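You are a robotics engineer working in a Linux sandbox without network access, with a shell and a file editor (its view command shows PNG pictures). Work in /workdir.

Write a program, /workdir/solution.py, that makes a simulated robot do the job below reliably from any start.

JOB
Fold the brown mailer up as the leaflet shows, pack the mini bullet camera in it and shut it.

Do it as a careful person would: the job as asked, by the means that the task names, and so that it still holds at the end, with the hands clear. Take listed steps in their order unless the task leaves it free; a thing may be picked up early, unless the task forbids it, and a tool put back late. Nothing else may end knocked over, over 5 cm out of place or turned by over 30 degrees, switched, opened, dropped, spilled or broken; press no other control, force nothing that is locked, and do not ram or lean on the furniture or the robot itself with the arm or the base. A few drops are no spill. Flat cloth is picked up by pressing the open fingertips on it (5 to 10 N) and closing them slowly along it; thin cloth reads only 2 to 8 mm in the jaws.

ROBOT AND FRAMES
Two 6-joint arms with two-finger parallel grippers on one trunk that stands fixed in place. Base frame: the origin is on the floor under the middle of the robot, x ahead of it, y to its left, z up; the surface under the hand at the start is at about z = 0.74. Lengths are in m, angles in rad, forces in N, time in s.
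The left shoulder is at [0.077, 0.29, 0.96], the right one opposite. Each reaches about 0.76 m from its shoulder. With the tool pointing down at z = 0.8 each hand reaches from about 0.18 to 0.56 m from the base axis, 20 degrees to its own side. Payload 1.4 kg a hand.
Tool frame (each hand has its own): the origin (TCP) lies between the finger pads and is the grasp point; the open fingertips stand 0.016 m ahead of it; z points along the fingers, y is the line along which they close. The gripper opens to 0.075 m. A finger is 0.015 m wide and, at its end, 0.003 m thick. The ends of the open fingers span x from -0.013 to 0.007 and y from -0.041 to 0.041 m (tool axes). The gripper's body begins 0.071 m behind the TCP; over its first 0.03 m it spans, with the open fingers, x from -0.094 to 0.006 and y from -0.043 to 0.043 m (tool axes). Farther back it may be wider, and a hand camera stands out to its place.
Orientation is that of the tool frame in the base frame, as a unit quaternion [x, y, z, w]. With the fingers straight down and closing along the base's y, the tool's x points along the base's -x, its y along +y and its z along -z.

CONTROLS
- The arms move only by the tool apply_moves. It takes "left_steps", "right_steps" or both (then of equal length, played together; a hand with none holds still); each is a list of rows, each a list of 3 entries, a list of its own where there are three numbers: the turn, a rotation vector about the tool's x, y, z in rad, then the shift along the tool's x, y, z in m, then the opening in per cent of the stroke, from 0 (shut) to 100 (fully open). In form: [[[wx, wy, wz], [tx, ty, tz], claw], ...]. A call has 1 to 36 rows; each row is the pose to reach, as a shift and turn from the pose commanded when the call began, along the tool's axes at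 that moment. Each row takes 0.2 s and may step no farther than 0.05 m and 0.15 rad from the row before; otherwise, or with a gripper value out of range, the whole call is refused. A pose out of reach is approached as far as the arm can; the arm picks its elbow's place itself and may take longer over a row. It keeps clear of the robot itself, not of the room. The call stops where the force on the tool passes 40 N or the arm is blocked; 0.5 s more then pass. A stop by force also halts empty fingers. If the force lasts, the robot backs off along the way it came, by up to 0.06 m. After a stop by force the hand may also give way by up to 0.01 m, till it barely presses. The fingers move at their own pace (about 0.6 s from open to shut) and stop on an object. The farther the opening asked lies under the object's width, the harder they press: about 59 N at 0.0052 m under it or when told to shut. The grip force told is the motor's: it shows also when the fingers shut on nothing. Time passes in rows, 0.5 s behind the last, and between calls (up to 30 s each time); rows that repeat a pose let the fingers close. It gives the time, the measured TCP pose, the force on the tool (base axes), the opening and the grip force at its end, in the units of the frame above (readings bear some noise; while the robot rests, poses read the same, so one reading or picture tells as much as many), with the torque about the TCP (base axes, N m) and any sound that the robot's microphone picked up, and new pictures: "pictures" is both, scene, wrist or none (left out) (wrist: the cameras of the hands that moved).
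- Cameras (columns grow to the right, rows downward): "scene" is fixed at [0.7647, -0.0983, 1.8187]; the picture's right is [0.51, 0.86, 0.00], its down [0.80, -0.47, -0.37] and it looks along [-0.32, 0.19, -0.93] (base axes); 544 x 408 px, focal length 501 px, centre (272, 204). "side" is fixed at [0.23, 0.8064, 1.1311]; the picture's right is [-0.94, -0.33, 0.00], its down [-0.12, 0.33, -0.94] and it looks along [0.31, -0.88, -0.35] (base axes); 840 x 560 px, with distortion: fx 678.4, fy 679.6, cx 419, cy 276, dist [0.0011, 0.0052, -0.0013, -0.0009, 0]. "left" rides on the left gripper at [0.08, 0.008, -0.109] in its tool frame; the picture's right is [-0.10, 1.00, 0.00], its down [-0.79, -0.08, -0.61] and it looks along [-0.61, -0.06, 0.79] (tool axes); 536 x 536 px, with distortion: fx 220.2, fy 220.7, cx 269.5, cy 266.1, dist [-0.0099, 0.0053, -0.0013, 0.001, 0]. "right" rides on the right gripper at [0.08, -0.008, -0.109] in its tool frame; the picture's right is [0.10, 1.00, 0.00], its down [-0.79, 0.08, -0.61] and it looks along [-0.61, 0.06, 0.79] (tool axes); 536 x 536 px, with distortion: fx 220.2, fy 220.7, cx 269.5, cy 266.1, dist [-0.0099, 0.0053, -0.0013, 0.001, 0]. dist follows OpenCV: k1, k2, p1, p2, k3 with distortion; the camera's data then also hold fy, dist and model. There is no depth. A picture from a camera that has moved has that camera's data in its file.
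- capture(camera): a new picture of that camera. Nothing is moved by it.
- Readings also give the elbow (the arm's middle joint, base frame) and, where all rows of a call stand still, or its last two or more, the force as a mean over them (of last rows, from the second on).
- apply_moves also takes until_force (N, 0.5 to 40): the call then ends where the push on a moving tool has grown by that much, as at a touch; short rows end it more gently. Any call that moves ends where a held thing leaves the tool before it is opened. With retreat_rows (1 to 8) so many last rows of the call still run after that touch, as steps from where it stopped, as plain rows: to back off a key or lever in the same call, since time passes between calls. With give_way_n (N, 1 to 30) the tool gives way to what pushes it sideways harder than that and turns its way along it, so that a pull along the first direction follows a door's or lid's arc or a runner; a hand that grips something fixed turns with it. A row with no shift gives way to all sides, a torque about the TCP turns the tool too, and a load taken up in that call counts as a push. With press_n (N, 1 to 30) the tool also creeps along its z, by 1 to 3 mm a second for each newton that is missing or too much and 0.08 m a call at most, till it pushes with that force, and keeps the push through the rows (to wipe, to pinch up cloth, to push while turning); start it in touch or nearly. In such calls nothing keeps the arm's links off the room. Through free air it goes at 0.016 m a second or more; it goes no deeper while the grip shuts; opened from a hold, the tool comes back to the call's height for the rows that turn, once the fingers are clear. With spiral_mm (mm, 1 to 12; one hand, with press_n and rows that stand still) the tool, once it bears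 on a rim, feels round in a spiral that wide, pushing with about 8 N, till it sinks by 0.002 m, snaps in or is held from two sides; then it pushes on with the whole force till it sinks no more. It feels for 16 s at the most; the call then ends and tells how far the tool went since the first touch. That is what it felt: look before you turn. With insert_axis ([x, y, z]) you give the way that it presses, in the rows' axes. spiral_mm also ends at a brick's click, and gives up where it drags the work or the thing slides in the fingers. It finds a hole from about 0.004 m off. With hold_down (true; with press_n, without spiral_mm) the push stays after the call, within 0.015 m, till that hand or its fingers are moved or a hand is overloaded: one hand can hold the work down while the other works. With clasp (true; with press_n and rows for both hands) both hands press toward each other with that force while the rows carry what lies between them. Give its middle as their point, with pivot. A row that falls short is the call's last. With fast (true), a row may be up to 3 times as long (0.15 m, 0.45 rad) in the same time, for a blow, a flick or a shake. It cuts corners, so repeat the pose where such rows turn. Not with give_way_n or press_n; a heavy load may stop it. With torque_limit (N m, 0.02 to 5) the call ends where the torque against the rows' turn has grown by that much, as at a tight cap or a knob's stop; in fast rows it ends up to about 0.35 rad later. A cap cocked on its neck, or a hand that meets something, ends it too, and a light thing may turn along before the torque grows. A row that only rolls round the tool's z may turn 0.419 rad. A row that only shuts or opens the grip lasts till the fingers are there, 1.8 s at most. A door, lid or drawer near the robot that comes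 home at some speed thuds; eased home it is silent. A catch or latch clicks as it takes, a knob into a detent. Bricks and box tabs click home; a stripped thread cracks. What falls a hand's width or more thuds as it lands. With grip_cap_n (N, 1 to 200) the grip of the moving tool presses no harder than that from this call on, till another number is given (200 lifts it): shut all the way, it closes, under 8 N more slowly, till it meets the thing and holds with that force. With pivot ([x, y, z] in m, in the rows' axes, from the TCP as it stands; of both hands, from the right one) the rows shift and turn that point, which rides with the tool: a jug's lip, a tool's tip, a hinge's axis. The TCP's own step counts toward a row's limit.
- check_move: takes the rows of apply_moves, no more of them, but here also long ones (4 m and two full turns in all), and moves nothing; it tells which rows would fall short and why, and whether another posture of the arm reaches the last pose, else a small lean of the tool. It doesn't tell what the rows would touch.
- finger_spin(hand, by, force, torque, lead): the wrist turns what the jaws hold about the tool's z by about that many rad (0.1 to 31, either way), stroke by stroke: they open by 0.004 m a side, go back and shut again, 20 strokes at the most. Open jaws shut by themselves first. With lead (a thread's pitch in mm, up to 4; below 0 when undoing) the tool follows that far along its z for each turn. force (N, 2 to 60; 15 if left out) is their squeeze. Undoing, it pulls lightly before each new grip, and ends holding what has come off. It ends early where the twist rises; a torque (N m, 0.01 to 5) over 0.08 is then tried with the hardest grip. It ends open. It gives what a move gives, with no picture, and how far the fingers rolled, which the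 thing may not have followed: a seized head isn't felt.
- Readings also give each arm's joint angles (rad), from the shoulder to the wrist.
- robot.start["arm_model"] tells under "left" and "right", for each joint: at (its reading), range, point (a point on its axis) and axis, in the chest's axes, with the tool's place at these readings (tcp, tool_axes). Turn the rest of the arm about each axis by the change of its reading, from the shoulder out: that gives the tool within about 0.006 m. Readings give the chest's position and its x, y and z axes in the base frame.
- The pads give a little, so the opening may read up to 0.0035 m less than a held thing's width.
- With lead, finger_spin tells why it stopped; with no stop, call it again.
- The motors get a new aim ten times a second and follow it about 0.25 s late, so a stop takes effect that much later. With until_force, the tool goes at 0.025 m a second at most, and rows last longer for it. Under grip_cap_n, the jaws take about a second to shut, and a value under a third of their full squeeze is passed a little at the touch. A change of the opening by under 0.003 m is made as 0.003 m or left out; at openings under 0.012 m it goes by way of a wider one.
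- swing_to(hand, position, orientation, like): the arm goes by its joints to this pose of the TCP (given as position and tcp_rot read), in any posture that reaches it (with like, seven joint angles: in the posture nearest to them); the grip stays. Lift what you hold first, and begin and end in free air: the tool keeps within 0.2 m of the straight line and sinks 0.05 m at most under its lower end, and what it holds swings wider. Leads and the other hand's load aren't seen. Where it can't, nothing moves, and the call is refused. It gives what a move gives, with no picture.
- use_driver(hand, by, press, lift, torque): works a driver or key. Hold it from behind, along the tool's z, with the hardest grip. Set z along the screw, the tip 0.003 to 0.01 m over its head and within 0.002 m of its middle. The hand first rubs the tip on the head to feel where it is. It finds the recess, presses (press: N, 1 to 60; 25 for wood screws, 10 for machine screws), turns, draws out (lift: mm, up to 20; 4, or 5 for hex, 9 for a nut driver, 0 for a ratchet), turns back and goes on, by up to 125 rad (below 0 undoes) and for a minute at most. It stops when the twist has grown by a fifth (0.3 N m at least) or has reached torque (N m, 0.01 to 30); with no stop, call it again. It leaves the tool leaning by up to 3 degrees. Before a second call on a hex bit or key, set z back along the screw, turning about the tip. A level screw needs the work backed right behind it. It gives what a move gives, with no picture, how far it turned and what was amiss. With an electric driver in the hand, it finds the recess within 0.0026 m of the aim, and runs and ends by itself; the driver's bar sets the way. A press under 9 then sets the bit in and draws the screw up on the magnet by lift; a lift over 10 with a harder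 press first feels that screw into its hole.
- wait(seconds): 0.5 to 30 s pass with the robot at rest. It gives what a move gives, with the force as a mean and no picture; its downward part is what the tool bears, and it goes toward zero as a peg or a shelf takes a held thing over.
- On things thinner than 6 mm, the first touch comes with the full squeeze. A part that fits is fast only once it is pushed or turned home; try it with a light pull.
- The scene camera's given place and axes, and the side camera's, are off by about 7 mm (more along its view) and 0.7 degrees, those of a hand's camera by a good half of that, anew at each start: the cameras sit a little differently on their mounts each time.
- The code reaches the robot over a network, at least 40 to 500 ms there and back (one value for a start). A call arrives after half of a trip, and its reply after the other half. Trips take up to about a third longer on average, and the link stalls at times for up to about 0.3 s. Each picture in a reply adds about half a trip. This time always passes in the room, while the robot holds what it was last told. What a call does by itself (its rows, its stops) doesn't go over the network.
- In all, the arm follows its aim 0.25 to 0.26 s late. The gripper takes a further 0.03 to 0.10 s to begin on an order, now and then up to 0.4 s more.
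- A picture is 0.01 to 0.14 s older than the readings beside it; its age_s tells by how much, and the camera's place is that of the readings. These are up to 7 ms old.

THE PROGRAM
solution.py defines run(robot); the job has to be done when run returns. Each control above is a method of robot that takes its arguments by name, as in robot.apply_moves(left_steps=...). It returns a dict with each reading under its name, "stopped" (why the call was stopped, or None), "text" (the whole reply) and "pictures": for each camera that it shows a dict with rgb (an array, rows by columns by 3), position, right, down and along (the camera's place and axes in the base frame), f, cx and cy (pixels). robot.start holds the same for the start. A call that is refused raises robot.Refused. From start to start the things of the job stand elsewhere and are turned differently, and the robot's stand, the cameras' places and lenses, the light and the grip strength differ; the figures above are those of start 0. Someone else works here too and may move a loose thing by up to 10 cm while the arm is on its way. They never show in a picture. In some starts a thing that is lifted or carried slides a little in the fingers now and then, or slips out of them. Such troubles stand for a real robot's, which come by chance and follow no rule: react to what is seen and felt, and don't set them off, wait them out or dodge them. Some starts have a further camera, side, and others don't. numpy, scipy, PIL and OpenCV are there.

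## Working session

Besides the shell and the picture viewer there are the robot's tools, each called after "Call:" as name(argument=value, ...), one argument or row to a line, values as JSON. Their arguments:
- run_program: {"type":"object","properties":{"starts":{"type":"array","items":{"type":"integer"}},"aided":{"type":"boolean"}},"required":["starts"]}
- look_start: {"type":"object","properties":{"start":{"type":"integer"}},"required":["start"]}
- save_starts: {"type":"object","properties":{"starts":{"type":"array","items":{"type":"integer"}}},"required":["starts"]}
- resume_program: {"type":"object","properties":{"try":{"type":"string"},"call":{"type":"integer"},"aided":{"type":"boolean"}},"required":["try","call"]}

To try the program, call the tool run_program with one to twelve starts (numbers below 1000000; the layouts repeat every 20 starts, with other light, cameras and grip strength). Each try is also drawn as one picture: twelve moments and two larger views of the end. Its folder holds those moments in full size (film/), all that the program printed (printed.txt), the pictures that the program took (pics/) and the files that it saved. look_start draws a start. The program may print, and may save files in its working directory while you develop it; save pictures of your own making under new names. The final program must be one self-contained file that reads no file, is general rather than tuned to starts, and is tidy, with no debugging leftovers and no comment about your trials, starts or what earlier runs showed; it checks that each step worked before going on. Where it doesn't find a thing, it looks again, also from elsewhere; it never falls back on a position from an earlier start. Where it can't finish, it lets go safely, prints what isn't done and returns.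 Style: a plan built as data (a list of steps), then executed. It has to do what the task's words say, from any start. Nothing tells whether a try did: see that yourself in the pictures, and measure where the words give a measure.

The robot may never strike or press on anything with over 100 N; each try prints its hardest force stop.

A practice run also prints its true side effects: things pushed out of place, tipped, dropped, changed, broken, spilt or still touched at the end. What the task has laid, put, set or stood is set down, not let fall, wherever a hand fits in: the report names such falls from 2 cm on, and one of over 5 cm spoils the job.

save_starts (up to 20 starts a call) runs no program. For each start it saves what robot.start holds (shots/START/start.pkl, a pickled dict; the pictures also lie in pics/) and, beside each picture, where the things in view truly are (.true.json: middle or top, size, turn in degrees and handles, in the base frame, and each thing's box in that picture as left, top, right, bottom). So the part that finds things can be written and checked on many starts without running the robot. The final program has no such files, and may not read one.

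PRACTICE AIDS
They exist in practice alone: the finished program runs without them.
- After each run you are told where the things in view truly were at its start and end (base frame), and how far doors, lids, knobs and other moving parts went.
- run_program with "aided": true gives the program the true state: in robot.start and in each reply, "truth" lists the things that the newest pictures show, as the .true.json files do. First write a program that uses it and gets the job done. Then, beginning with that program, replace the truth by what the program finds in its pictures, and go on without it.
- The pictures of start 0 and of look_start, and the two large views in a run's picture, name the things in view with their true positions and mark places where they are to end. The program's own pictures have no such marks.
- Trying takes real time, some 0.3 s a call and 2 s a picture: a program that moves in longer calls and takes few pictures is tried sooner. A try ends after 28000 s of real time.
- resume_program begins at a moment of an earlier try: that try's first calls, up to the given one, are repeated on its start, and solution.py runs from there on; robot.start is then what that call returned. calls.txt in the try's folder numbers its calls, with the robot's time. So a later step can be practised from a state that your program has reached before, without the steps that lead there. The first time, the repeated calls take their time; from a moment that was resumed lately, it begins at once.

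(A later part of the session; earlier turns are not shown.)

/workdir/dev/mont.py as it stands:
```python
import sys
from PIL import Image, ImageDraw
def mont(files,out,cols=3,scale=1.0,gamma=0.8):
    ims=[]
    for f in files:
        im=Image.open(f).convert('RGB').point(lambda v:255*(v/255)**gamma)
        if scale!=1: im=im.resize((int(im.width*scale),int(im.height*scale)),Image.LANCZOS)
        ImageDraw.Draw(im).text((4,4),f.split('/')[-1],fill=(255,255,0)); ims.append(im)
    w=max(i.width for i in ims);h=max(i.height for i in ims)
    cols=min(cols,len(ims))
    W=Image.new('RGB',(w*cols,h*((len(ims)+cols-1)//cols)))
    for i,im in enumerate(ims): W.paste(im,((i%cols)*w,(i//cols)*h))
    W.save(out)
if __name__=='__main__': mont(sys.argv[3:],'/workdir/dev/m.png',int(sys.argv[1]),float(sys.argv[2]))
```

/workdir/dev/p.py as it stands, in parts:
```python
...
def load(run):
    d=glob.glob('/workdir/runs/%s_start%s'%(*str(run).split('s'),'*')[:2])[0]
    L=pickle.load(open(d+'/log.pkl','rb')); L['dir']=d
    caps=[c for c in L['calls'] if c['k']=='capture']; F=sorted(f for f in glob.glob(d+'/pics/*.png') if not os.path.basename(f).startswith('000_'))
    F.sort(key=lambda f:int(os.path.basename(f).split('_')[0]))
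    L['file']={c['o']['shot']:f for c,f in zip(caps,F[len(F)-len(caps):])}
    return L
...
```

View /workdir/dev/m.png

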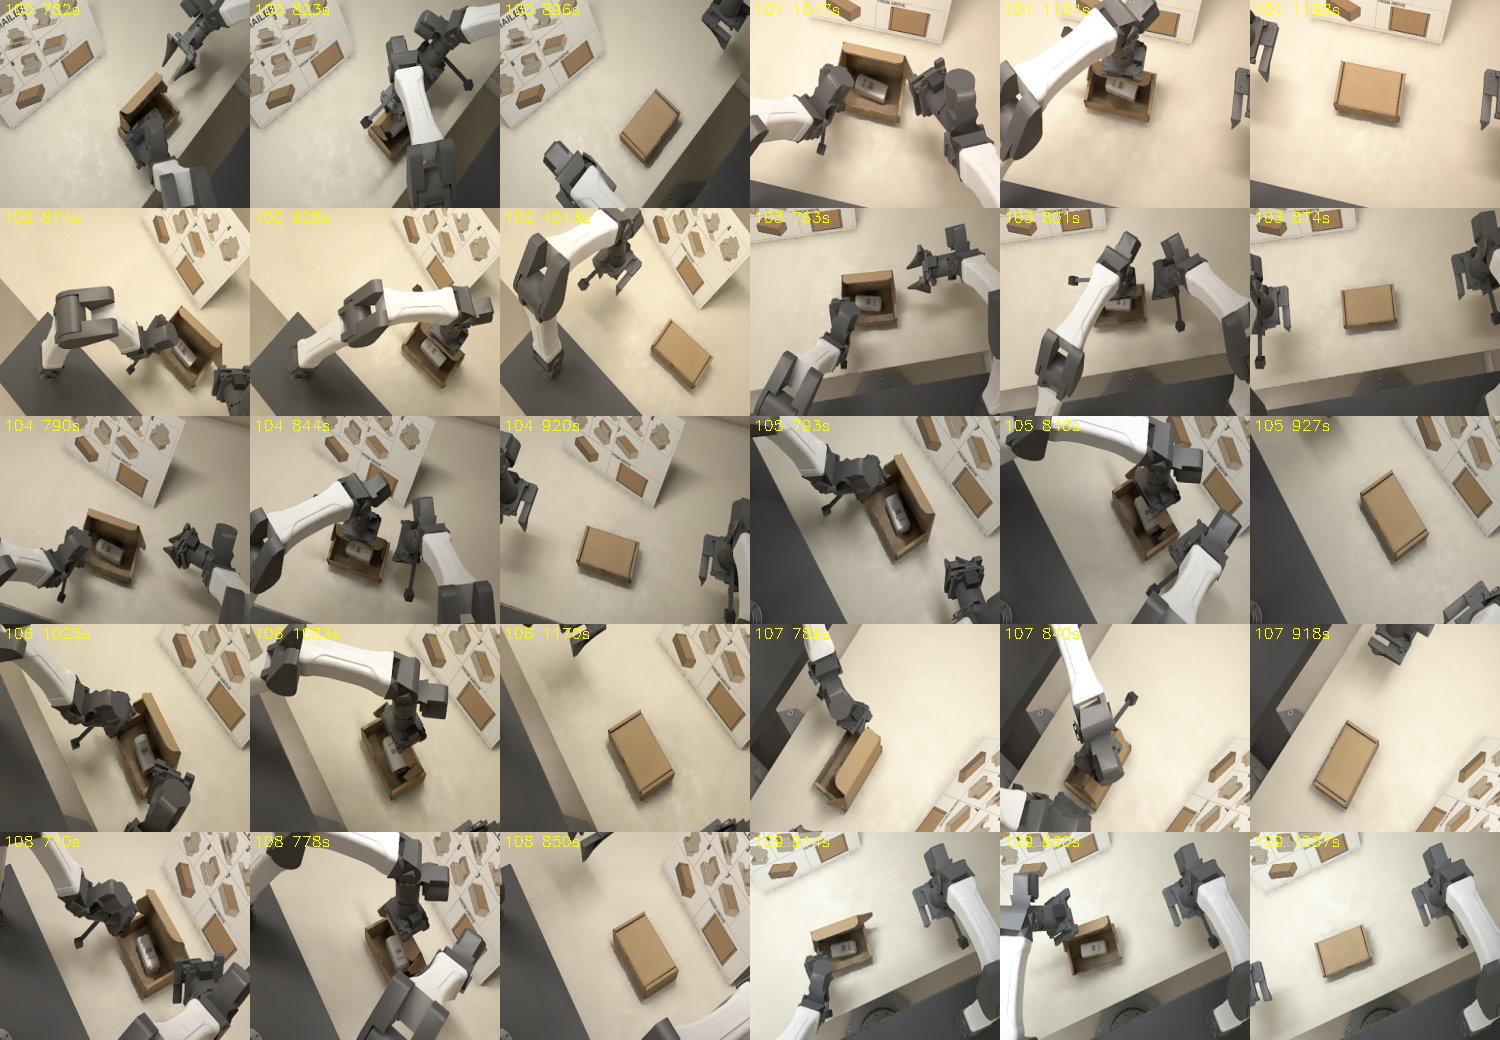

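```bash
cd /workdir && python3 - <<'E'
import glob,cv2,json,os,numpy as np
def pics(d): return sorted(glob.glob(d+'/pics/*.png'),key=lambda f:int(os.path.basename(f).split('_')[0]))
O=[]
def add(f,tag):
    im=cv2.imread(f); im=cv2.resize(im,(300,300),interpolation=cv2.INTER_AREA); im=(255*(im/255.)**.75).astype('u1'); cv2.putText(im,tag+' '+os.path.basename(f)[:-4],(3,14),0,.5,(0,255,255)); O.append(im)
for s in (100,107):
    P=[f for f in pics('runs/094_start%d'%s) if 'left' in f]
    for f in P[-7:-5]: add(f,str(s))
for s in (103,104,105):
    P=[f for f in pics('runs/094_start%d'%s) if 'right' in f]
    Q=[(f,json.load(open(f[:-4]+'.json'))['position']) for f in P]
    print(s,[(os.path.basename(f)[:-10],np.round(p,2).tolist()) for f,p in Q if (p[1]<-0.36 if s!=103 else int(os.path.basename(f).split('_')[0])<60)])
    if s==103:
        for n in ('023','040','042'): add('runs/094_start103/pics/%s_right.png'%n,'103')
    else:
        for f,p in [q for q in Q if q[1][1]<-0.40 and int(os.path.basename(q[0]).split('_')[0])>300][:4]: add(f,str(s))
O+=[O[0]*0]*(-len(O)%5)
cv2.imwrite('dev/m.png',np.vstack([np.hstack(O[i:i+5]) for i in range(0,len(O),5)]))
E
```

```text
103 [('000', [0.22, -0.42, 1.06]), ('007', [0.26, -0.35, 1.06]), ('014', [0.31, -0.07, 1.06]), ('017', [0.31, -0.07, 1.06]), ('023', [0.42, -0.14, 1.0]), ('037', [0.28, -0.32, 1.03]), ('040', [0.42, -0.14, 1.0]), ('042', [0.42, -0.14, 1.0]), ('044', [0.43, -0.07, 0.96]), ('056', [0.4, -0.29, 0.96])]
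104 [('000', [0.22, -0.41, 1.09]), ('454', [0.46, -0.52, 0.98])]
105 [('000', [0.17, -0.49, 1.12])]
```

View /workdir/dev/m.png

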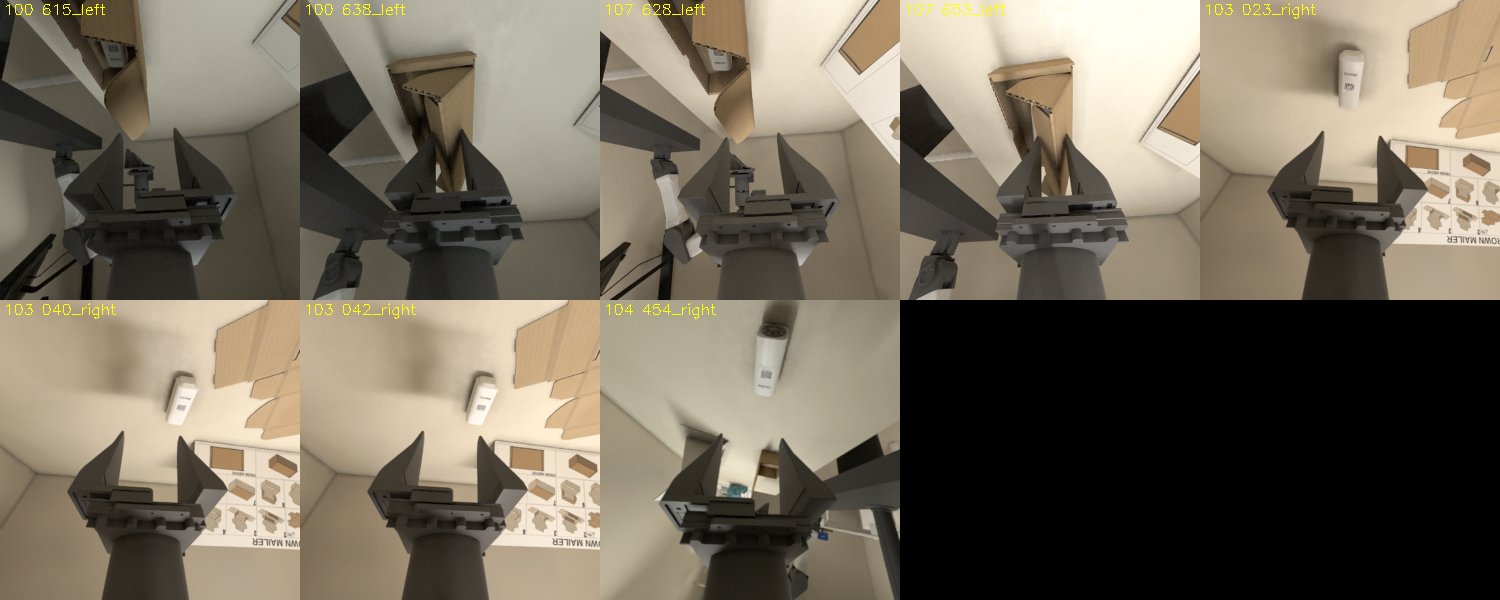

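```bash
cd /workdir && python3 - <<'E'
import glob,cv2,json,os,numpy as np
def num(f): return int(os.path.basename(f).split('_')[0])
def pics(d): return sorted(glob.glob(d+'/pics/*.png'),key=num)
O=[]
def add(f,tag):
    im=cv2.imread(f); im=cv2.resize(im,(300,300),interpolation=cv2.INTER_AREA); im=(255*(im/255.)**.75).astype('u1'); cv2.putText(im,tag+' '+os.path.basename(f)[:-4],(3,14),0,.5,(0,255,255)); O.append(im)
for s in (104,105):
    P=[f for f in pics('runs/094_start%d'%s) if 'right' in f]
    Q=[(f,json.load(open(f[:-4]+'.json'))['position']) for f in P if 380<num(f)<500]
    print(s,[(num(f),np.round(p,2).tolist()) for f,p in Q])
    k=[i for i,(f,p) in enumerate(Q) if p[1]<-0.34][0]
    for f,p in Q[max(k-3,0):k+2]: add(f,str(s))
O+=[O[0]*0]*(-len(O)%5)
cv2.imwrite('dev/m.png',np.vstack([np.hstack(O[i:i+5]) for i in range(0,len(O),5)]))
E
```

```text
104 [(389, [0.28, -0.32, 1.03]), (393, [0.3, -0.3, 0.88]), (400, [0.3, -0.26, 0.83]), (411, [0.22, -0.06, 0.87]), (416, [0.36, -0.15, 0.95]), (428, [0.35, -0.15, 0.97]), (435, [0.42, -0.29, 0.98]), (447, [0.28, -0.31, 1.03]), (450, [0.4, -0.28, 0.98]), (452, [0.4, -0.28, 0.98]), (454, [0.46, -0.52, 0.98]), (464, [0.38, -0.1, 0.92]), (469, [0.38, -0.09, 0.98]), (473, [0.38, -0.09, 0.98]), (477, [0.22, -0.07, 0.86]), (499, [0.24, -0.06, 0.8])]
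105 [(381, [0.31, -0.27, 0.84]), (393, [0.24, -0.07, 0.87]), (397, [0.37, -0.17, 0.94]), (408, [0.37, -0.17, 0.96]), (415, [0.43, -0.3, 0.98]), (427, [0.28, -0.31, 1.03]), (430, [0.42, -0.3, 0.98]), (432, [0.42, -0.3, 0.98]), (435, [0.35, -0.33, 0.98]), (445, [0.38, -0.12, 0.91]), (450, [0.39, -0.11, 0.98]), (454, [0.39, -0.11, 0.98]), (459, [0.23, -0.07, 0.86]), (481, [0.25, -0.07, 0.8]), (496, [0.25, -0.07, 0.8])]Traceback (most recent call last):
  File "<stdin>", line 11, in <module>
IndexError: list index out of range
```

View /workdir/dev/m.png

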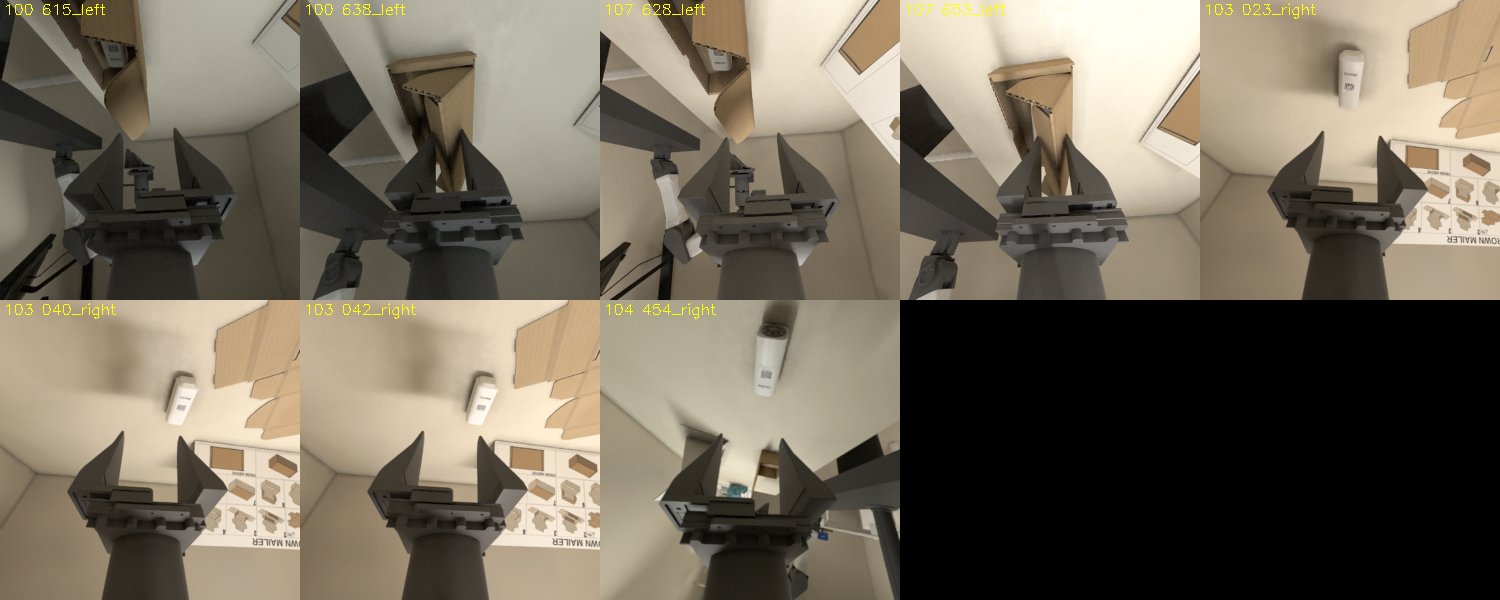

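```bash
cd /workdir && python3 dev/mont.py 3 0.7 runs/094_start104/pics/{435,450,454}_right.png runs/094_start105/pics/{415,430,435}_right.png
```

```text
(no output)
```

View /workdir/dev/m.png

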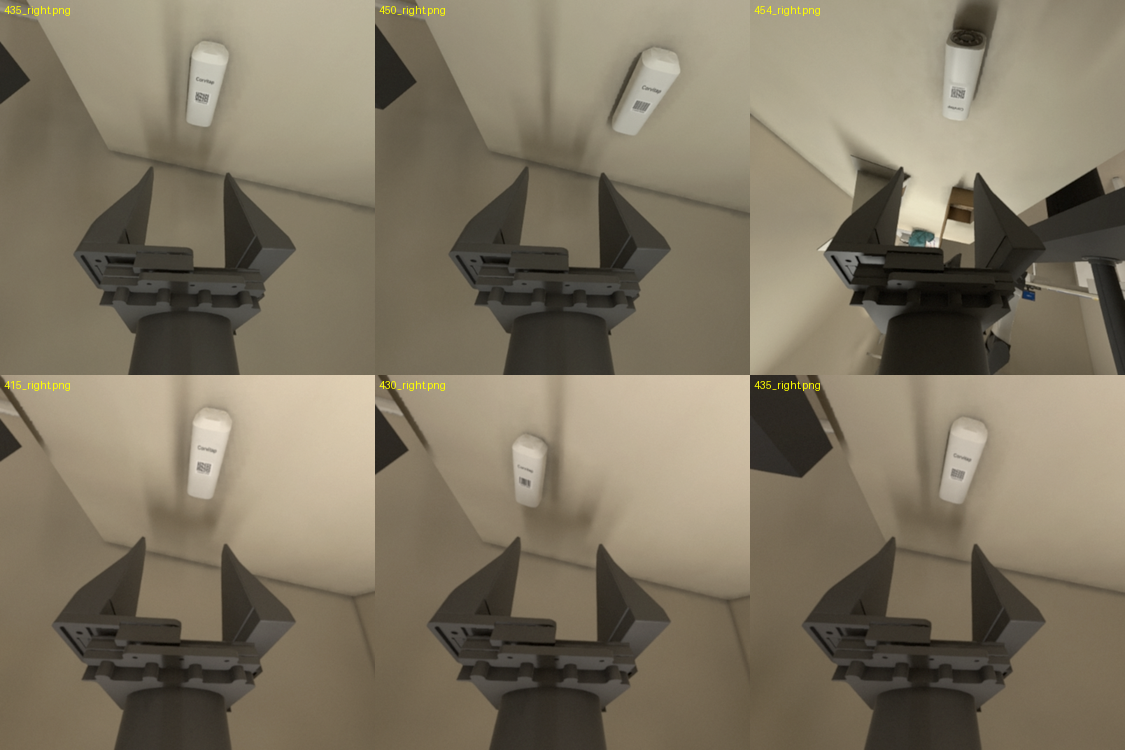

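Call:
run_program(
  starts=[110,111,112,113,114,115,116,117,118,119],
)

```text
start 110: the program ran to its end; ended at 1057 s after 678 calls; force stops 0; side effects: none; picture: runs/095_start110/film.png
truly, at the start (base frame, m): brown mailer middle [0.301, 0.111, 0.741], turned -74.0 degrees; mini bullet camera middle [0.365, -0.136, 0.761], turned 121.0 degrees; brown mailer inside top [0.305, 0.112, 0.743], turned -74.0 degrees; brown mailer right front ear middle [0.253, -0.02, 0.741], turned to -0.0 degrees (shut 90.0, open 0.0); brown mailer right inner wall middle [0.351, -0.069, 0.741], turned to 0.0 degrees (shut 90.0, open 0.0); brown mailer right wall top middle [0.342, -0.038, 0.741], turned to 0.0 degrees (shut 90.0, open 0.0); brown mailer right outer wall middle [0.334, -0.007, 0.741], turned to -0.0 degrees (shut 90.0, open 0.0); brown mailer left outer wall middle [0.268, 0.229, 0.741], turned to -0.0 degrees (shut 90.0, open 0.0); brown mailer back wall middle [0.381, 0.133, 0.741], turned to -0.0 degrees (shut 90.0, open 0.0); brown mailer front wall middle [0.221, 0.089, 0.741], turned to 0.0 degrees (shut 90.0, open 0.0); brown mailer left back ear middle [0.349, 0.242, 0.741], turned to 0.0 degrees (shut 90.0, open 0.0); brown mailer left front ear middle [0.192, 0.199, 0.741], turned to -0.0 degrees (shut 90.0, open 0.0); brown mailer left wall top middle [0.26, 0.26, 0.741], turned to 0.0 degrees (shut 90.0, open 0.0); brown mailer right back ear middle [0.41, 0.023, 0.741], turned to 0.0 degrees (shut 90.0, open 0.0); brown mailer left inner wall middle [0.251, 0.291, 0.741], turned to 0.0 degrees (shut 90.0, open 0.0); brown mailer lid middle [0.459, 0.155, 0.741], turned to -0.0 degrees (shut 90.0, open 0.0)
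truly, at the end (base frame, m): brown mailer left wall top middle [0.404, 0.111, 0.8], turned to 84.7 degrees (shut 90.0, open 0.0); brown mailer left outer wall middle [0.404, 0.114, 0.771], turned to 89.5 degrees (shut 90.0, open 0.0); brown mailer left inner wall middle [0.404, 0.107, 0.772], turned to 94.6 degrees (shut 90.0, open 0.0); brown mailer left lid wing middle [0.405, 0.103, 0.776], turned to 89.0 degrees (shut 90.0, open 0.0); brown mailer right wall top middle [0.412, -0.07, 0.799], turned to 93.0 degrees (shut 90.0, open 0.0); brown mailer right outer wall middle [0.412, -0.073, 0.771], turned to 89.5 degrees (shut 90.0, open 0.0); brown mailer right inner wall middle [0.411, -0.066, 0.771], turned to 86.3 degrees (shut 90.0, open 0.0); brown mailer right lid wing middle [0.412, -0.062, 0.776], turned to 88.9 degrees (shut 90.0, open 0.0); brown mailer lid middle [0.408, 0.021, 0.797], turned to 91.2 degrees (shut 90.0, open 0.0); brown mailer front wall middle [0.353, 0.018, 0.77], turned to 89.2 degrees (shut 90.0, open 0.0); brown mailer back wall middle [0.461, 0.023, 0.771], turned to 91.3 degrees (shut 90.0, open 0.0); mailer leaflet middle [0.702, 0.13, 0.873], turned -102.0 degrees
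truly, parts that move: brown mailer right front ear turns from 90 (shut) to 0 (open) degrees: -0 at the start, -49.3 to 156.6 on the way, 89.5 at the end; brown mailer right inner wall turns from 90 (shut) to 0 (open) degrees: 0 at the start, 0 to 108 on the way, 86.3 at the end; brown mailer right wall top turns from 90 (shut) to 0 (open) degrees: 0 at the start, 0 to 94.1 on the way, 93 at the end; brown mailer right outer wall turns from 90 (shut) to 0 (open) degrees: -0 at the start, -0 to 90.4 on the way, 89.5 at the end; brown mailer left outer wall turns from 90 (shut) to 0 (open) degrees: -0 at the start, -2.4 to 90.3 on the way, 89.5 at the end; brown mailer back wall turns from 90 (shut) to 0 (open) degrees: -0 at the start, -0 to 129.6 on the way, 91.3 at the end; brown mailer front wall turns from 90 (shut) to 0 (open) degrees: 0 at the start, 0 to 152.3 on the way, 89.2 at the end; brown mailer left back ear turns from 90 (shut) to 0 (open) degrees: 0 at the start, 0 to 158.8 on the way, 89.5 at the end

start 111: the program ran to its end; ended at 1009 s after 664 calls; force stops 0; side effects: none; picture: runs/095_start111/film.png
truly, at the start (base frame, m): brown mailer middle [0.365, 0.201, 0.741], turned -80.0 degrees; mini bullet camera middle [0.477, -0.078, 0.761], turned -129.0 degrees; brown mailer inside top [0.369, 0.202, 0.743], turned -80.0 degrees; brown mailer front wall middle [0.283, 0.187, 0.741], turned to 0.0 degrees (shut 90.0, open 0.0); brown mailer left front ear middle [0.264, 0.299, 0.741], turned to -0.0 degrees (shut 90.0, open 0.0); brown mailer left outer wall middle [0.343, 0.322, 0.741], turned to -0.0 degrees (shut 90.0, open 0.0); brown mailer left wall top middle [0.337, 0.354, 0.741], turned to 0.0 degrees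 (shut 90.0, open 0.0); brown mailer back wall middle [0.447, 0.216, 0.741], turned to -0.0 degrees (shut 90.0, open 0.0); brown mailer left back ear middle [0.425, 0.328, 0.741], turned to 0.0 degrees (shut 90.0, open 0.0); brown mailer left inner wall middle [0.332, 0.385, 0.741], turned to 0.0 degrees (shut 90.0, open 0.0); brown mailer right front ear middle [0.305, 0.075, 0.741], turned to -0.0 degrees (shut 90.0, open 0.0); brown mailer right outer wall middle [0.387, 0.081, 0.741], turned to -0.0 degrees (shut 90.0, open 0.0); brown mailer right back ear middle [0.465, 0.104, 0.741], turned to 0.0 degrees (shut 90.0, open 0.0); brown mailer right wall top middle [0.392, 0.049, 0.741], turned to 0.0 degrees (shut 90.0, open 0.0); brown mailer lid middle [0.527, 0.231, 0.741], turned to -0.0 degrees (shut 90.0, open 0.0); brown mailer left lid wing middle [0.509, 0.332, 0.741], turned to 0.0 degrees (shut 90.0, open 0.0)
truly, at the end (base frame, m): brown mailer middle [0.437, -0.002, 0.742], turned -98.0 degrees; mini bullet camera middle [0.419, -0.416, 0.761], turned -180.0 degrees; brown mailer inside top [0.441, -0.003, 0.743], turned -98.0 degrees; brown mailer left inner wall middle [0.461, 0.177, 0.76], turned to 0.8 degrees (shut 90.0, open 0.0); brown mailer right inner wall middle [0.412, -0.187, 0.743], turned to -0.0 degrees (shut 90.0, open 0.0); brown mailer left front ear middle [0.401, 0.117, 0.77], turned to 13.0 degrees (shut 90.0, open 0.0); brown mailer right wall top middle [0.416, -0.156, 0.742], turned to 0.1 degrees (shut 90.0, open 0.0); brown mailer left wall top middle [0.457, 0.151, 0.743], turned to 31.7 degrees (shut 90.0, open 0.0); brown mailer right lid wing middle [0.517, -0.117, 0.845], turned to 0.1 degrees (shut 90.0, open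 0.0); brown mailer right outer wall middle [0.421, -0.124, 0.742], turned to 0.7 degrees (shut 90.0, open 0.0); brown mailer left outer wall middle [0.453, 0.119, 0.742], turned to -0.3 degrees (shut 90.0, open 0.0); brown mailer right front ear middle [0.392, -0.088, 0.771], turned to 87.2 degrees (shut 90.0, open 0.0); brown mailer right back ear middle [0.466, -0.099, 0.776], turned to 84.9 degrees (shut 90.0, open 0.0); brown mailer left lid wing middle [0.546, 0.087, 0.845], turned to -3.0 degrees (shut 90.0, open 0.0); brown mailer left back ear middle [0.49, 0.082, 0.776], turned to 88.5 degrees (shut 90.0, open 0.0); brown mailer front wall middle [0.381, 0.005, 0.77], turned to 84.7 degrees (shut 90.0, open 0.0)
truly, parts that move: brown mailer front wall turns from 90 (shut) to 0 (open) degrees: 0 at the start, 0 to 148.4 on the way, 84.7 at the end; brown mailer left front ear turns from 90 (shut) to 0 (open) degrees: -0 at the start, -33.6 to 13.9 on the way, 13 at the end; brown mailer left outer wall turns from 90 (shut) to 0 (open) degrees: -0 at the start, -27.3 to 5.5 on the way, -0.3 at the end; brown mailer left wall top turns from 90 (shut) to 0 (open) degrees: 0 at the start, 0 to 48 on the way, 31.7 at the end; brown mailer back wall turns from 90 (shut) to 0 (open) degrees: -0 at the start, -0.2 to 129.9 on the way, 68.7 at the end; brown mailer left back ear turns from 90 (shut) to 0 (open) degrees: 0 at the start, 0 to 155.1 on the way, 88.5 at the end; brown mailer left inner wall turns from 90 (shut) to 0 (open) degrees: 0 at the start, -1.5 to 9.5 on the way, 0.8 at the end; brown mailer right front ear turns from 90 (shut) to 0 (open) degrees: -0 at the start, -33.6 to 157.9 on the way, 87.2 at the end
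roll the left side over its ears: the mailer has slipped
roll the left side over its ears: the mailer has slipped
roll the left side over its ears: the mailer has slipped
roll the left side over its ears: the mailer has slipped
roll the left side over its ears: the mailer has slipped
roll the left side over its ears: the mailer has slipped
roll the left side over its ears: the mailer has slipped
not done: roll the left side over its ears
not done: click the left tabs into their slots
not done: roll the right side over its ears
not done: click the right tabs into their slots
not done: pack the bullet camera
not done: bend the tuck flap
not done: bend the left lid wing
not done: crease the left lid wing square
not done: bend the right lid wing
not done: crease the right lid wing square
not done: lower the lid with its flaps inside
not done: press the lid home

start 112: the program ran to its end; ended at 829 s after 614 calls; force stops 0; side effects: none; picture: runs/095_start112/film.png
truly, at the start (base frame, m): brown mailer middle [0.325, 0.133, 0.741], turned -102.0 degrees; mini bullet camera middle [0.44, -0.147, 0.761], turned -143.0 degrees; brown mailer inside top [0.329, 0.132, 0.743], turned -102.0 degrees; brown mailer front wall middle [0.244, 0.151, 0.741], turned to 0.0 degrees (shut 90.0, open 0.0); brown mailer left front ear middle [0.27, 0.262, 0.741], turned to -0.0 degrees (shut 90.0, open 0.0); brown mailer left outer wall middle [0.351, 0.253, 0.741], turned to -0.0 degrees (shut 90.0, open 0.0); brown mailer back wall middle [0.406, 0.115, 0.741], turned to -0.0 degrees (shut 90.0, open 0.0); brown mailer left wall top middle [0.358, 0.284, 0.741], turned to 0.0 degrees (shut 90.0, open 0.0); brown mailer right front ear middle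 [0.221, 0.04, 0.741], turned to -0.0 degrees (shut 90.0, open 0.0); brown mailer right outer wall middle [0.299, 0.014, 0.741], turned to -0.0 degrees (shut 90.0, open 0.0); brown mailer left back ear middle [0.429, 0.227, 0.741], turned to 0.0 degrees (shut 90.0, open 0.0); brown mailer left inner wall middle [0.365, 0.315, 0.741], turned to 0.0 degrees (shut 90.0, open 0.0); brown mailer right wall top middle [0.292, -0.018, 0.741], turned to 0.0 degrees (shut 90.0, open 0.0); brown mailer right back ear middle [0.38, 0.005, 0.741], turned to 0.0 degrees (shut 90.0, open 0.0); brown mailer lid middle [0.486, 0.098, 0.741], turned to -0.0 degrees (shut 90.0, open 0.0); brown mailer right inner wall middle [0.285, -0.049, 0.741], turned to 0.0 degrees (shut 90.0, open 0.0)
truly, at the end (base frame, m): brown mailer left wall top middle [0.385, 0.115, 0.8], turned to 83.1 degrees (shut 90.0, open 0.0); brown mailer left outer wall middle [0.385, 0.118, 0.771], turned to 89.6 degrees (shut 90.0, open 0.0); brown mailer left inner wall middle [0.385, 0.111, 0.772], turned to 96.2 degrees (shut 90.0, open 0.0); brown mailer left lid wing middle [0.386, 0.107, 0.776], turned to 89.0 degrees (shut 90.0, open 0.0); brown mailer right wall top middle [0.386, -0.066, 0.8], turned to 87.0 degrees (shut 90.0, open 0.0); brown mailer right outer wall middle [0.386, -0.069, 0.771], turned to 89.5 degrees (shut 90.0, open 0.0); brown mailer right inner wall middle [0.386, -0.062, 0.771], turned to 92.3 degrees (shut 90.0, open 0.0); brown mailer right lid wing middle [0.386, -0.058, 0.776], turned to 88.9 degrees (shut 90.0, open 0.0); brown mailer lid middle [0.386, 0.025, 0.797], turned to 91.2 degrees (shut 90.0, open 0.0); brown mailer front wall middle [0.331, 0.025, 0.77],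 turned to 89.2 degrees (shut 90.0, open 0.0); brown mailer back wall middle [0.439, 0.025, 0.771], turned to 91.2 degrees (shut 90.0, open 0.0)
truly, parts that move: brown mailer front wall turns from 90 (shut) to 0 (open) degrees: 0 at the start, 0 to 150.3 on the way, 89.2 at the end; brown mailer left front ear turns from 90 (shut) to 0 (open) degrees: -0 at the start, -41.3 to 156.7 on the way, 89.5 at the end; brown mailer left outer wall turns from 90 (shut) to 0 (open) degrees: -0 at the start, -2.1 to 90.3 on the way, 89.6 at the end; brown mailer back wall turns from 90 (shut) to 0 (open) degrees: -0 at the start, -0 to 129.2 on the way, 91.2 at the end; brown mailer left wall top turns from 90 (shut) to 0 (open) degrees: 0 at the start, -0.1 to 97.2 on the way, 83.1 at the end; brown mailer right front ear turns from 90 (shut) to 0 (open) degrees: -0 at the start, -41.3 to 153.4 on the way, 89.5 at the end; brown mailer right outer wall turns from 90 (shut) to 0 (open) degrees: -0 at the start, -0 to 90.4 on the way, 89.5 at the end; brown mailer left back ear turns from 90 (shut) to 0 (open) degrees: 0 at the start, 0 to 153.6 on the way, 89.5 at the end

start 113: the program ran to its end; ended at 786 s after 506 calls; force stops 1, the hardest at 40 N; side effects: none; picture: runs/095_start113/film.png
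truly, at the start (base frame, m): brown mailer middle [0.249, 0.291, 0.741], turned -107.0 degrees; mini bullet camera middle [0.435, -0.058, 0.761], turned -66.0 degrees; brown mailer inside top [0.253, 0.29, 0.743], turned -107.0 degrees; brown mailer left outer wall middle [0.285, 0.408, 0.741], turned to -0.0 degrees (shut 90.0, open 0.0); brown mailer left wall top middle [0.295, 0.439, 0.741], turned to 0.0 degrees (shut 90.0, open 0.0); brown mailer left inner wall middle [0.304, 0.47, 0.741], turned to 0.0 degrees (shut 90.0, open 0.0); brown mailer left front ear middle [0.205, 0.424, 0.741], turned to -0.0 degrees (shut 90.0, open 0.0); brown mailer left back ear middle [0.361, 0.376, 0.741], turned to 0.0 degrees (shut 90.0, open 0.0); brown mailer front wall middle [0.17, 0.316, 0.741], turned to 0.0 degrees (shut 90.0, open 0.0); brown mailer back wall middle [0.329, 0.267, 0.741], turned to -0.0 degrees (shut 90.0, open 0.0); brown mailer left lid wing middle [0.437, 0.341, 0.741], turned to 0.0 degrees (shut 90.0, open 0.0); brown mailer lid middle [0.406, 0.243, 0.741], turned to -0.0 degrees (shut 90.0, open 0.0); brown mailer right outer wall middle [0.213, 0.174, 0.741], turned to -0.0 degrees (shut 90.0, open 0.0); brown mailer right front ear middle [0.137, 0.207, 0.741], turned to -0.0 degrees (shut 90.0, open 0.0); brown mailer right back ear middle [0.293, 0.159, 0.741], turned to 0.0 degrees (shut 90.0, open 0.0); brown mailer right wall top middle [0.203, 0.143, 0.741], turned to 0.0 degrees (shut 90.0, open 0.0)
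truly, at the end (base frame, m): brown mailer middle [0.413, 0.022, 0.741], turned -88.0 degrees; mini bullet camera middle [0.427, -0.397, 0.761], turned -178.0 degrees; brown mailer inside top [0.417, 0.022, 0.743], turned -88.0 degrees; brown mailer left wall top middle [0.409, 0.151, 0.791], turned to 35.2 degrees (shut 90.0, open 0.0); brown mailer right inner wall middle [0.419, -0.165, 0.742], turned to -0.0 degrees (shut 90.0, open 0.0); brown mailer left inner wall middle [0.41, 0.126, 0.807], turned to 65.3 degrees (shut 90.0, open 0.0); brown mailer right wall top middle [0.418, -0.133, 0.742], turned to -0.0 degrees (shut 90.0, open 0.0); brown mailer left outer wall middle [0.41, 0.133, 0.764], turned to 51.6 degrees (shut 90.0, open 0.0); brown mailer left lid wing middle [0.507, 0.128, 0.844], turned to -0.7 degrees (shut 90.0, open 0.0); brown mailer left front ear middle [0.379, 0.113, 0.77], turned to 85.1 degrees (shut 90.0, open 0.0); brown mailer right outer wall middle [0.417, -0.101, 0.742], turned to 0.1 degrees (shut 90.0, open 0.0); brown mailer right front ear middle [0.385, -0.071, 0.77], turned to 84.0 degrees (shut 90.0, open 0.0); brown mailer right lid wing middle [0.514, -0.078, 0.844], turned to -1.2 degrees (shut 90.0, open 0.0); brown mailer left back ear middle [0.453, 0.114, 0.776], turned to 86.8 degrees (shut 90.0, open 0.0); brown mailer right back ear middle [0.459, -0.068, 0.776], turned to 86.1 degrees (shut 90.0, open 0.0); mailer leaflet middle [0.674, 0.265, 0.873], turned -94.0 degrees
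truly, parts that move: brown mailer left outer wall turns from 90 (shut) to 0 (open) degrees: -0 at the start, -1.4 to 90.4 on the way, 51.6 at the end; brown mailer left wall top turns from 90 (shut) to 0 (open) degrees: 0 at the start, 0 to 97.8 on the way, 35.2 at the end; brown mailer left inner wall turns from 90 (shut) to 0 (open) degrees: 0 at the start, 0 to 113.7 on the way, 65.3 at the end; brown mailer left front ear turns from 90 (shut) to 0 (open) degrees: -0 at the start, -40.2 to 158.1 on the way, 85.1 at the end; brown mailer left back ear turns from 90 (shut) to 0 (open) degrees: 0 at the start, 0 to 158.6 on the way, 86.8 at the end; brown mailer front wall turns from 90 (shut) to 0 (open) degrees: 0 at the start, 0 to 149.9 on the way, 88.2 at the end; brown mailer back wall turns from 90 (shut) to 0 (open) degrees: -0 at the start, -0 to 130 on the way, 67.6 at the end; brown mailer left lid wing turns from 90 (shut) to 0 (open) degrees: 0 at the start, -14.6 to 0.1 on the way, -0.7 at the end
not done: roll the left side over its ears
not done: click the left tabs into their slots
not done: roll the right side over its ears
not done: click the right tabs into their slots
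not done: pack the bullet camera
not done: bend the tuck flap
not done: bend the left lid wing
not done: crease the left lid wing square
not done: bend the right lid wing
not done: crease the right lid wing square
not done: lower the lid with its flaps inside
not done: press the lid home

start 114: the program ran to its end; ended at 1122 s after 743 calls; force stops 1, the hardest at 40 N; side effects: none; picture: runs/095_start114/film.png
truly, at the start (base frame, m): brown mailer middle [0.415, 0.076, 0.741], turned -124.0 degrees; mini bullet camera middle [0.545, -0.183, 0.761], turned -25.0 degrees; brown mailer inside top [0.419, 0.074, 0.743], turned -124.0 degrees; brown mailer front wall middle [0.347, 0.122, 0.741], turned to 0.0 degrees (shut 90.0, open 0.0); brown mailer right front ear middle [0.284, 0.027, 0.741], turned to -0.0 degrees (shut 90.0, open 0.0); brown mailer left front ear middle [0.411, 0.216, 0.741], turned to -0.0 degrees (shut 90.0, open 0.0); brown mailer right outer wall middle [0.347, -0.025, 0.741], turned to -0.0 degrees (shut 90.0, open 0.0); brown mailer right wall top middle [0.329, -0.052, 0.741], turned to 0.0 degrees (shut 90.0, open 0.0); brown mailer left outer wall middle [0.484, 0.178, 0.741], turned to -0.0 degrees (shut 90.0, open 0.0); brown mailer back wall middle [0.484, 0.03, 0.741], turned to -0.0 degrees (shut 90.0, open 0.0); brown mailer right inner wall middle [0.311, -0.079, 0.741], turned to 0.0 degrees (shut 90.0, open 0.0); brown mailer left wall top middle [0.502, 0.205, 0.741], turned to 0.0 degrees (shut 90.0, open 0.0); brown mailer right back ear middle [0.42, -0.064, 0.741], turned to 0.0 degrees (shut 90.0, open 0.0); brown mailer left inner wall middle [0.52, 0.231, 0.741], turned to 0.0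 degrees (shut 90.0, open 0.0); brown mailer left back ear middle [0.546, 0.125, 0.741], turned to 0.0 degrees (shut 90.0, open 0.0); brown mailer lid middle [0.552, -0.016, 0.741], turned to -0.0 degrees (shut 90.0, open 0.0)
truly, at the end (base frame, m): brown mailer left wall top middle [0.403, 0.12, 0.8], turned to 82.7 degrees (shut 90.0, open 0.0); brown mailer left outer wall middle [0.403, 0.123, 0.771], turned to 89.6 degrees (shut 90.0, open 0.0); brown mailer left inner wall middle [0.403, 0.116, 0.772], turned to 96.5 degrees (shut 90.0, open 0.0); brown mailer left lid wing middle [0.404, 0.112, 0.776], turned to 89.0 degrees (shut 90.0, open 0.0); brown mailer right wall top middle [0.413, -0.06, 0.8], turned to 84.9 degrees (shut 90.0, open 0.0); brown mailer right outer wall middle [0.414, -0.063, 0.771], turned to 89.5 degrees (shut 90.0, open 0.0); brown mailer right inner wall middle [0.413, -0.056, 0.772], turned to 94.4 degrees (shut 90.0, open 0.0); brown mailer right lid wing middle [0.414, -0.052, 0.776], turned to 88.9 degrees (shut 90.0, open 0.0); brown mailer lid middle [0.409, 0.03, 0.797], turned to 91.3 degrees (shut 90.0, open 0.0); brown mailer front wall middle [0.354, 0.027, 0.77], turned to 89.3 degrees (shut 90.0, open 0.0); brown mailer tuck flap middle [0.357, 0.027, 0.769], turned to 88.6 degrees (shut 90.0, open 0.0); brown mailer back wall middle [0.461, 0.033, 0.771], turned to 91.2 degrees (shut 90.0, open 0.0)
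truly, parts that move: brown mailer front wall turns from 90 (shut) to 0 (open) degrees: 0 at the start, 0 to 152 on the way, 89.3 at the end; brown mailer right front ear turns from 90 (shut) to 0 (open) degrees: -0 at the start, -48.1 to 154.3 on the way, 89.5 at the end; brown mailer left front ear turns from 90 (shut) to 0 (open) degrees: -0 at the start, -48.1 to 158 on the way, 89.5 at the end; brown mailer right outer wall turns from 90 (shut) to 0 (open) degrees: -0 at the start, -0 to 90.3 on the way, 89.5 at the end; brown mailer right wall top turns from 90 (shut) to 0 (open) degrees: 0 at the start, -0.1 to 96 on the way, 84.9 at the end; brown mailer left outer wall turns from 90 (shut) to 0 (open) degrees: -0 at the start, -1.9 to 90.3 on the way, 89.6 at the end; brown mailer back wall turns from 90 (shut) to 0 (open) degrees: -0 at the start, -0 to 128.9 on the way, 91.2 at the end; brown mailer right inner wall turns from 90 (shut) to 0 (open) degrees: 0 at the start, 0 to 109 on the way, 94.4 at the end

start 115: the program ran to its end; ended at 946 s after 732 calls; force stops 1, the hardest at 40 N; side effects: none; picture: runs/095_start115/film.png
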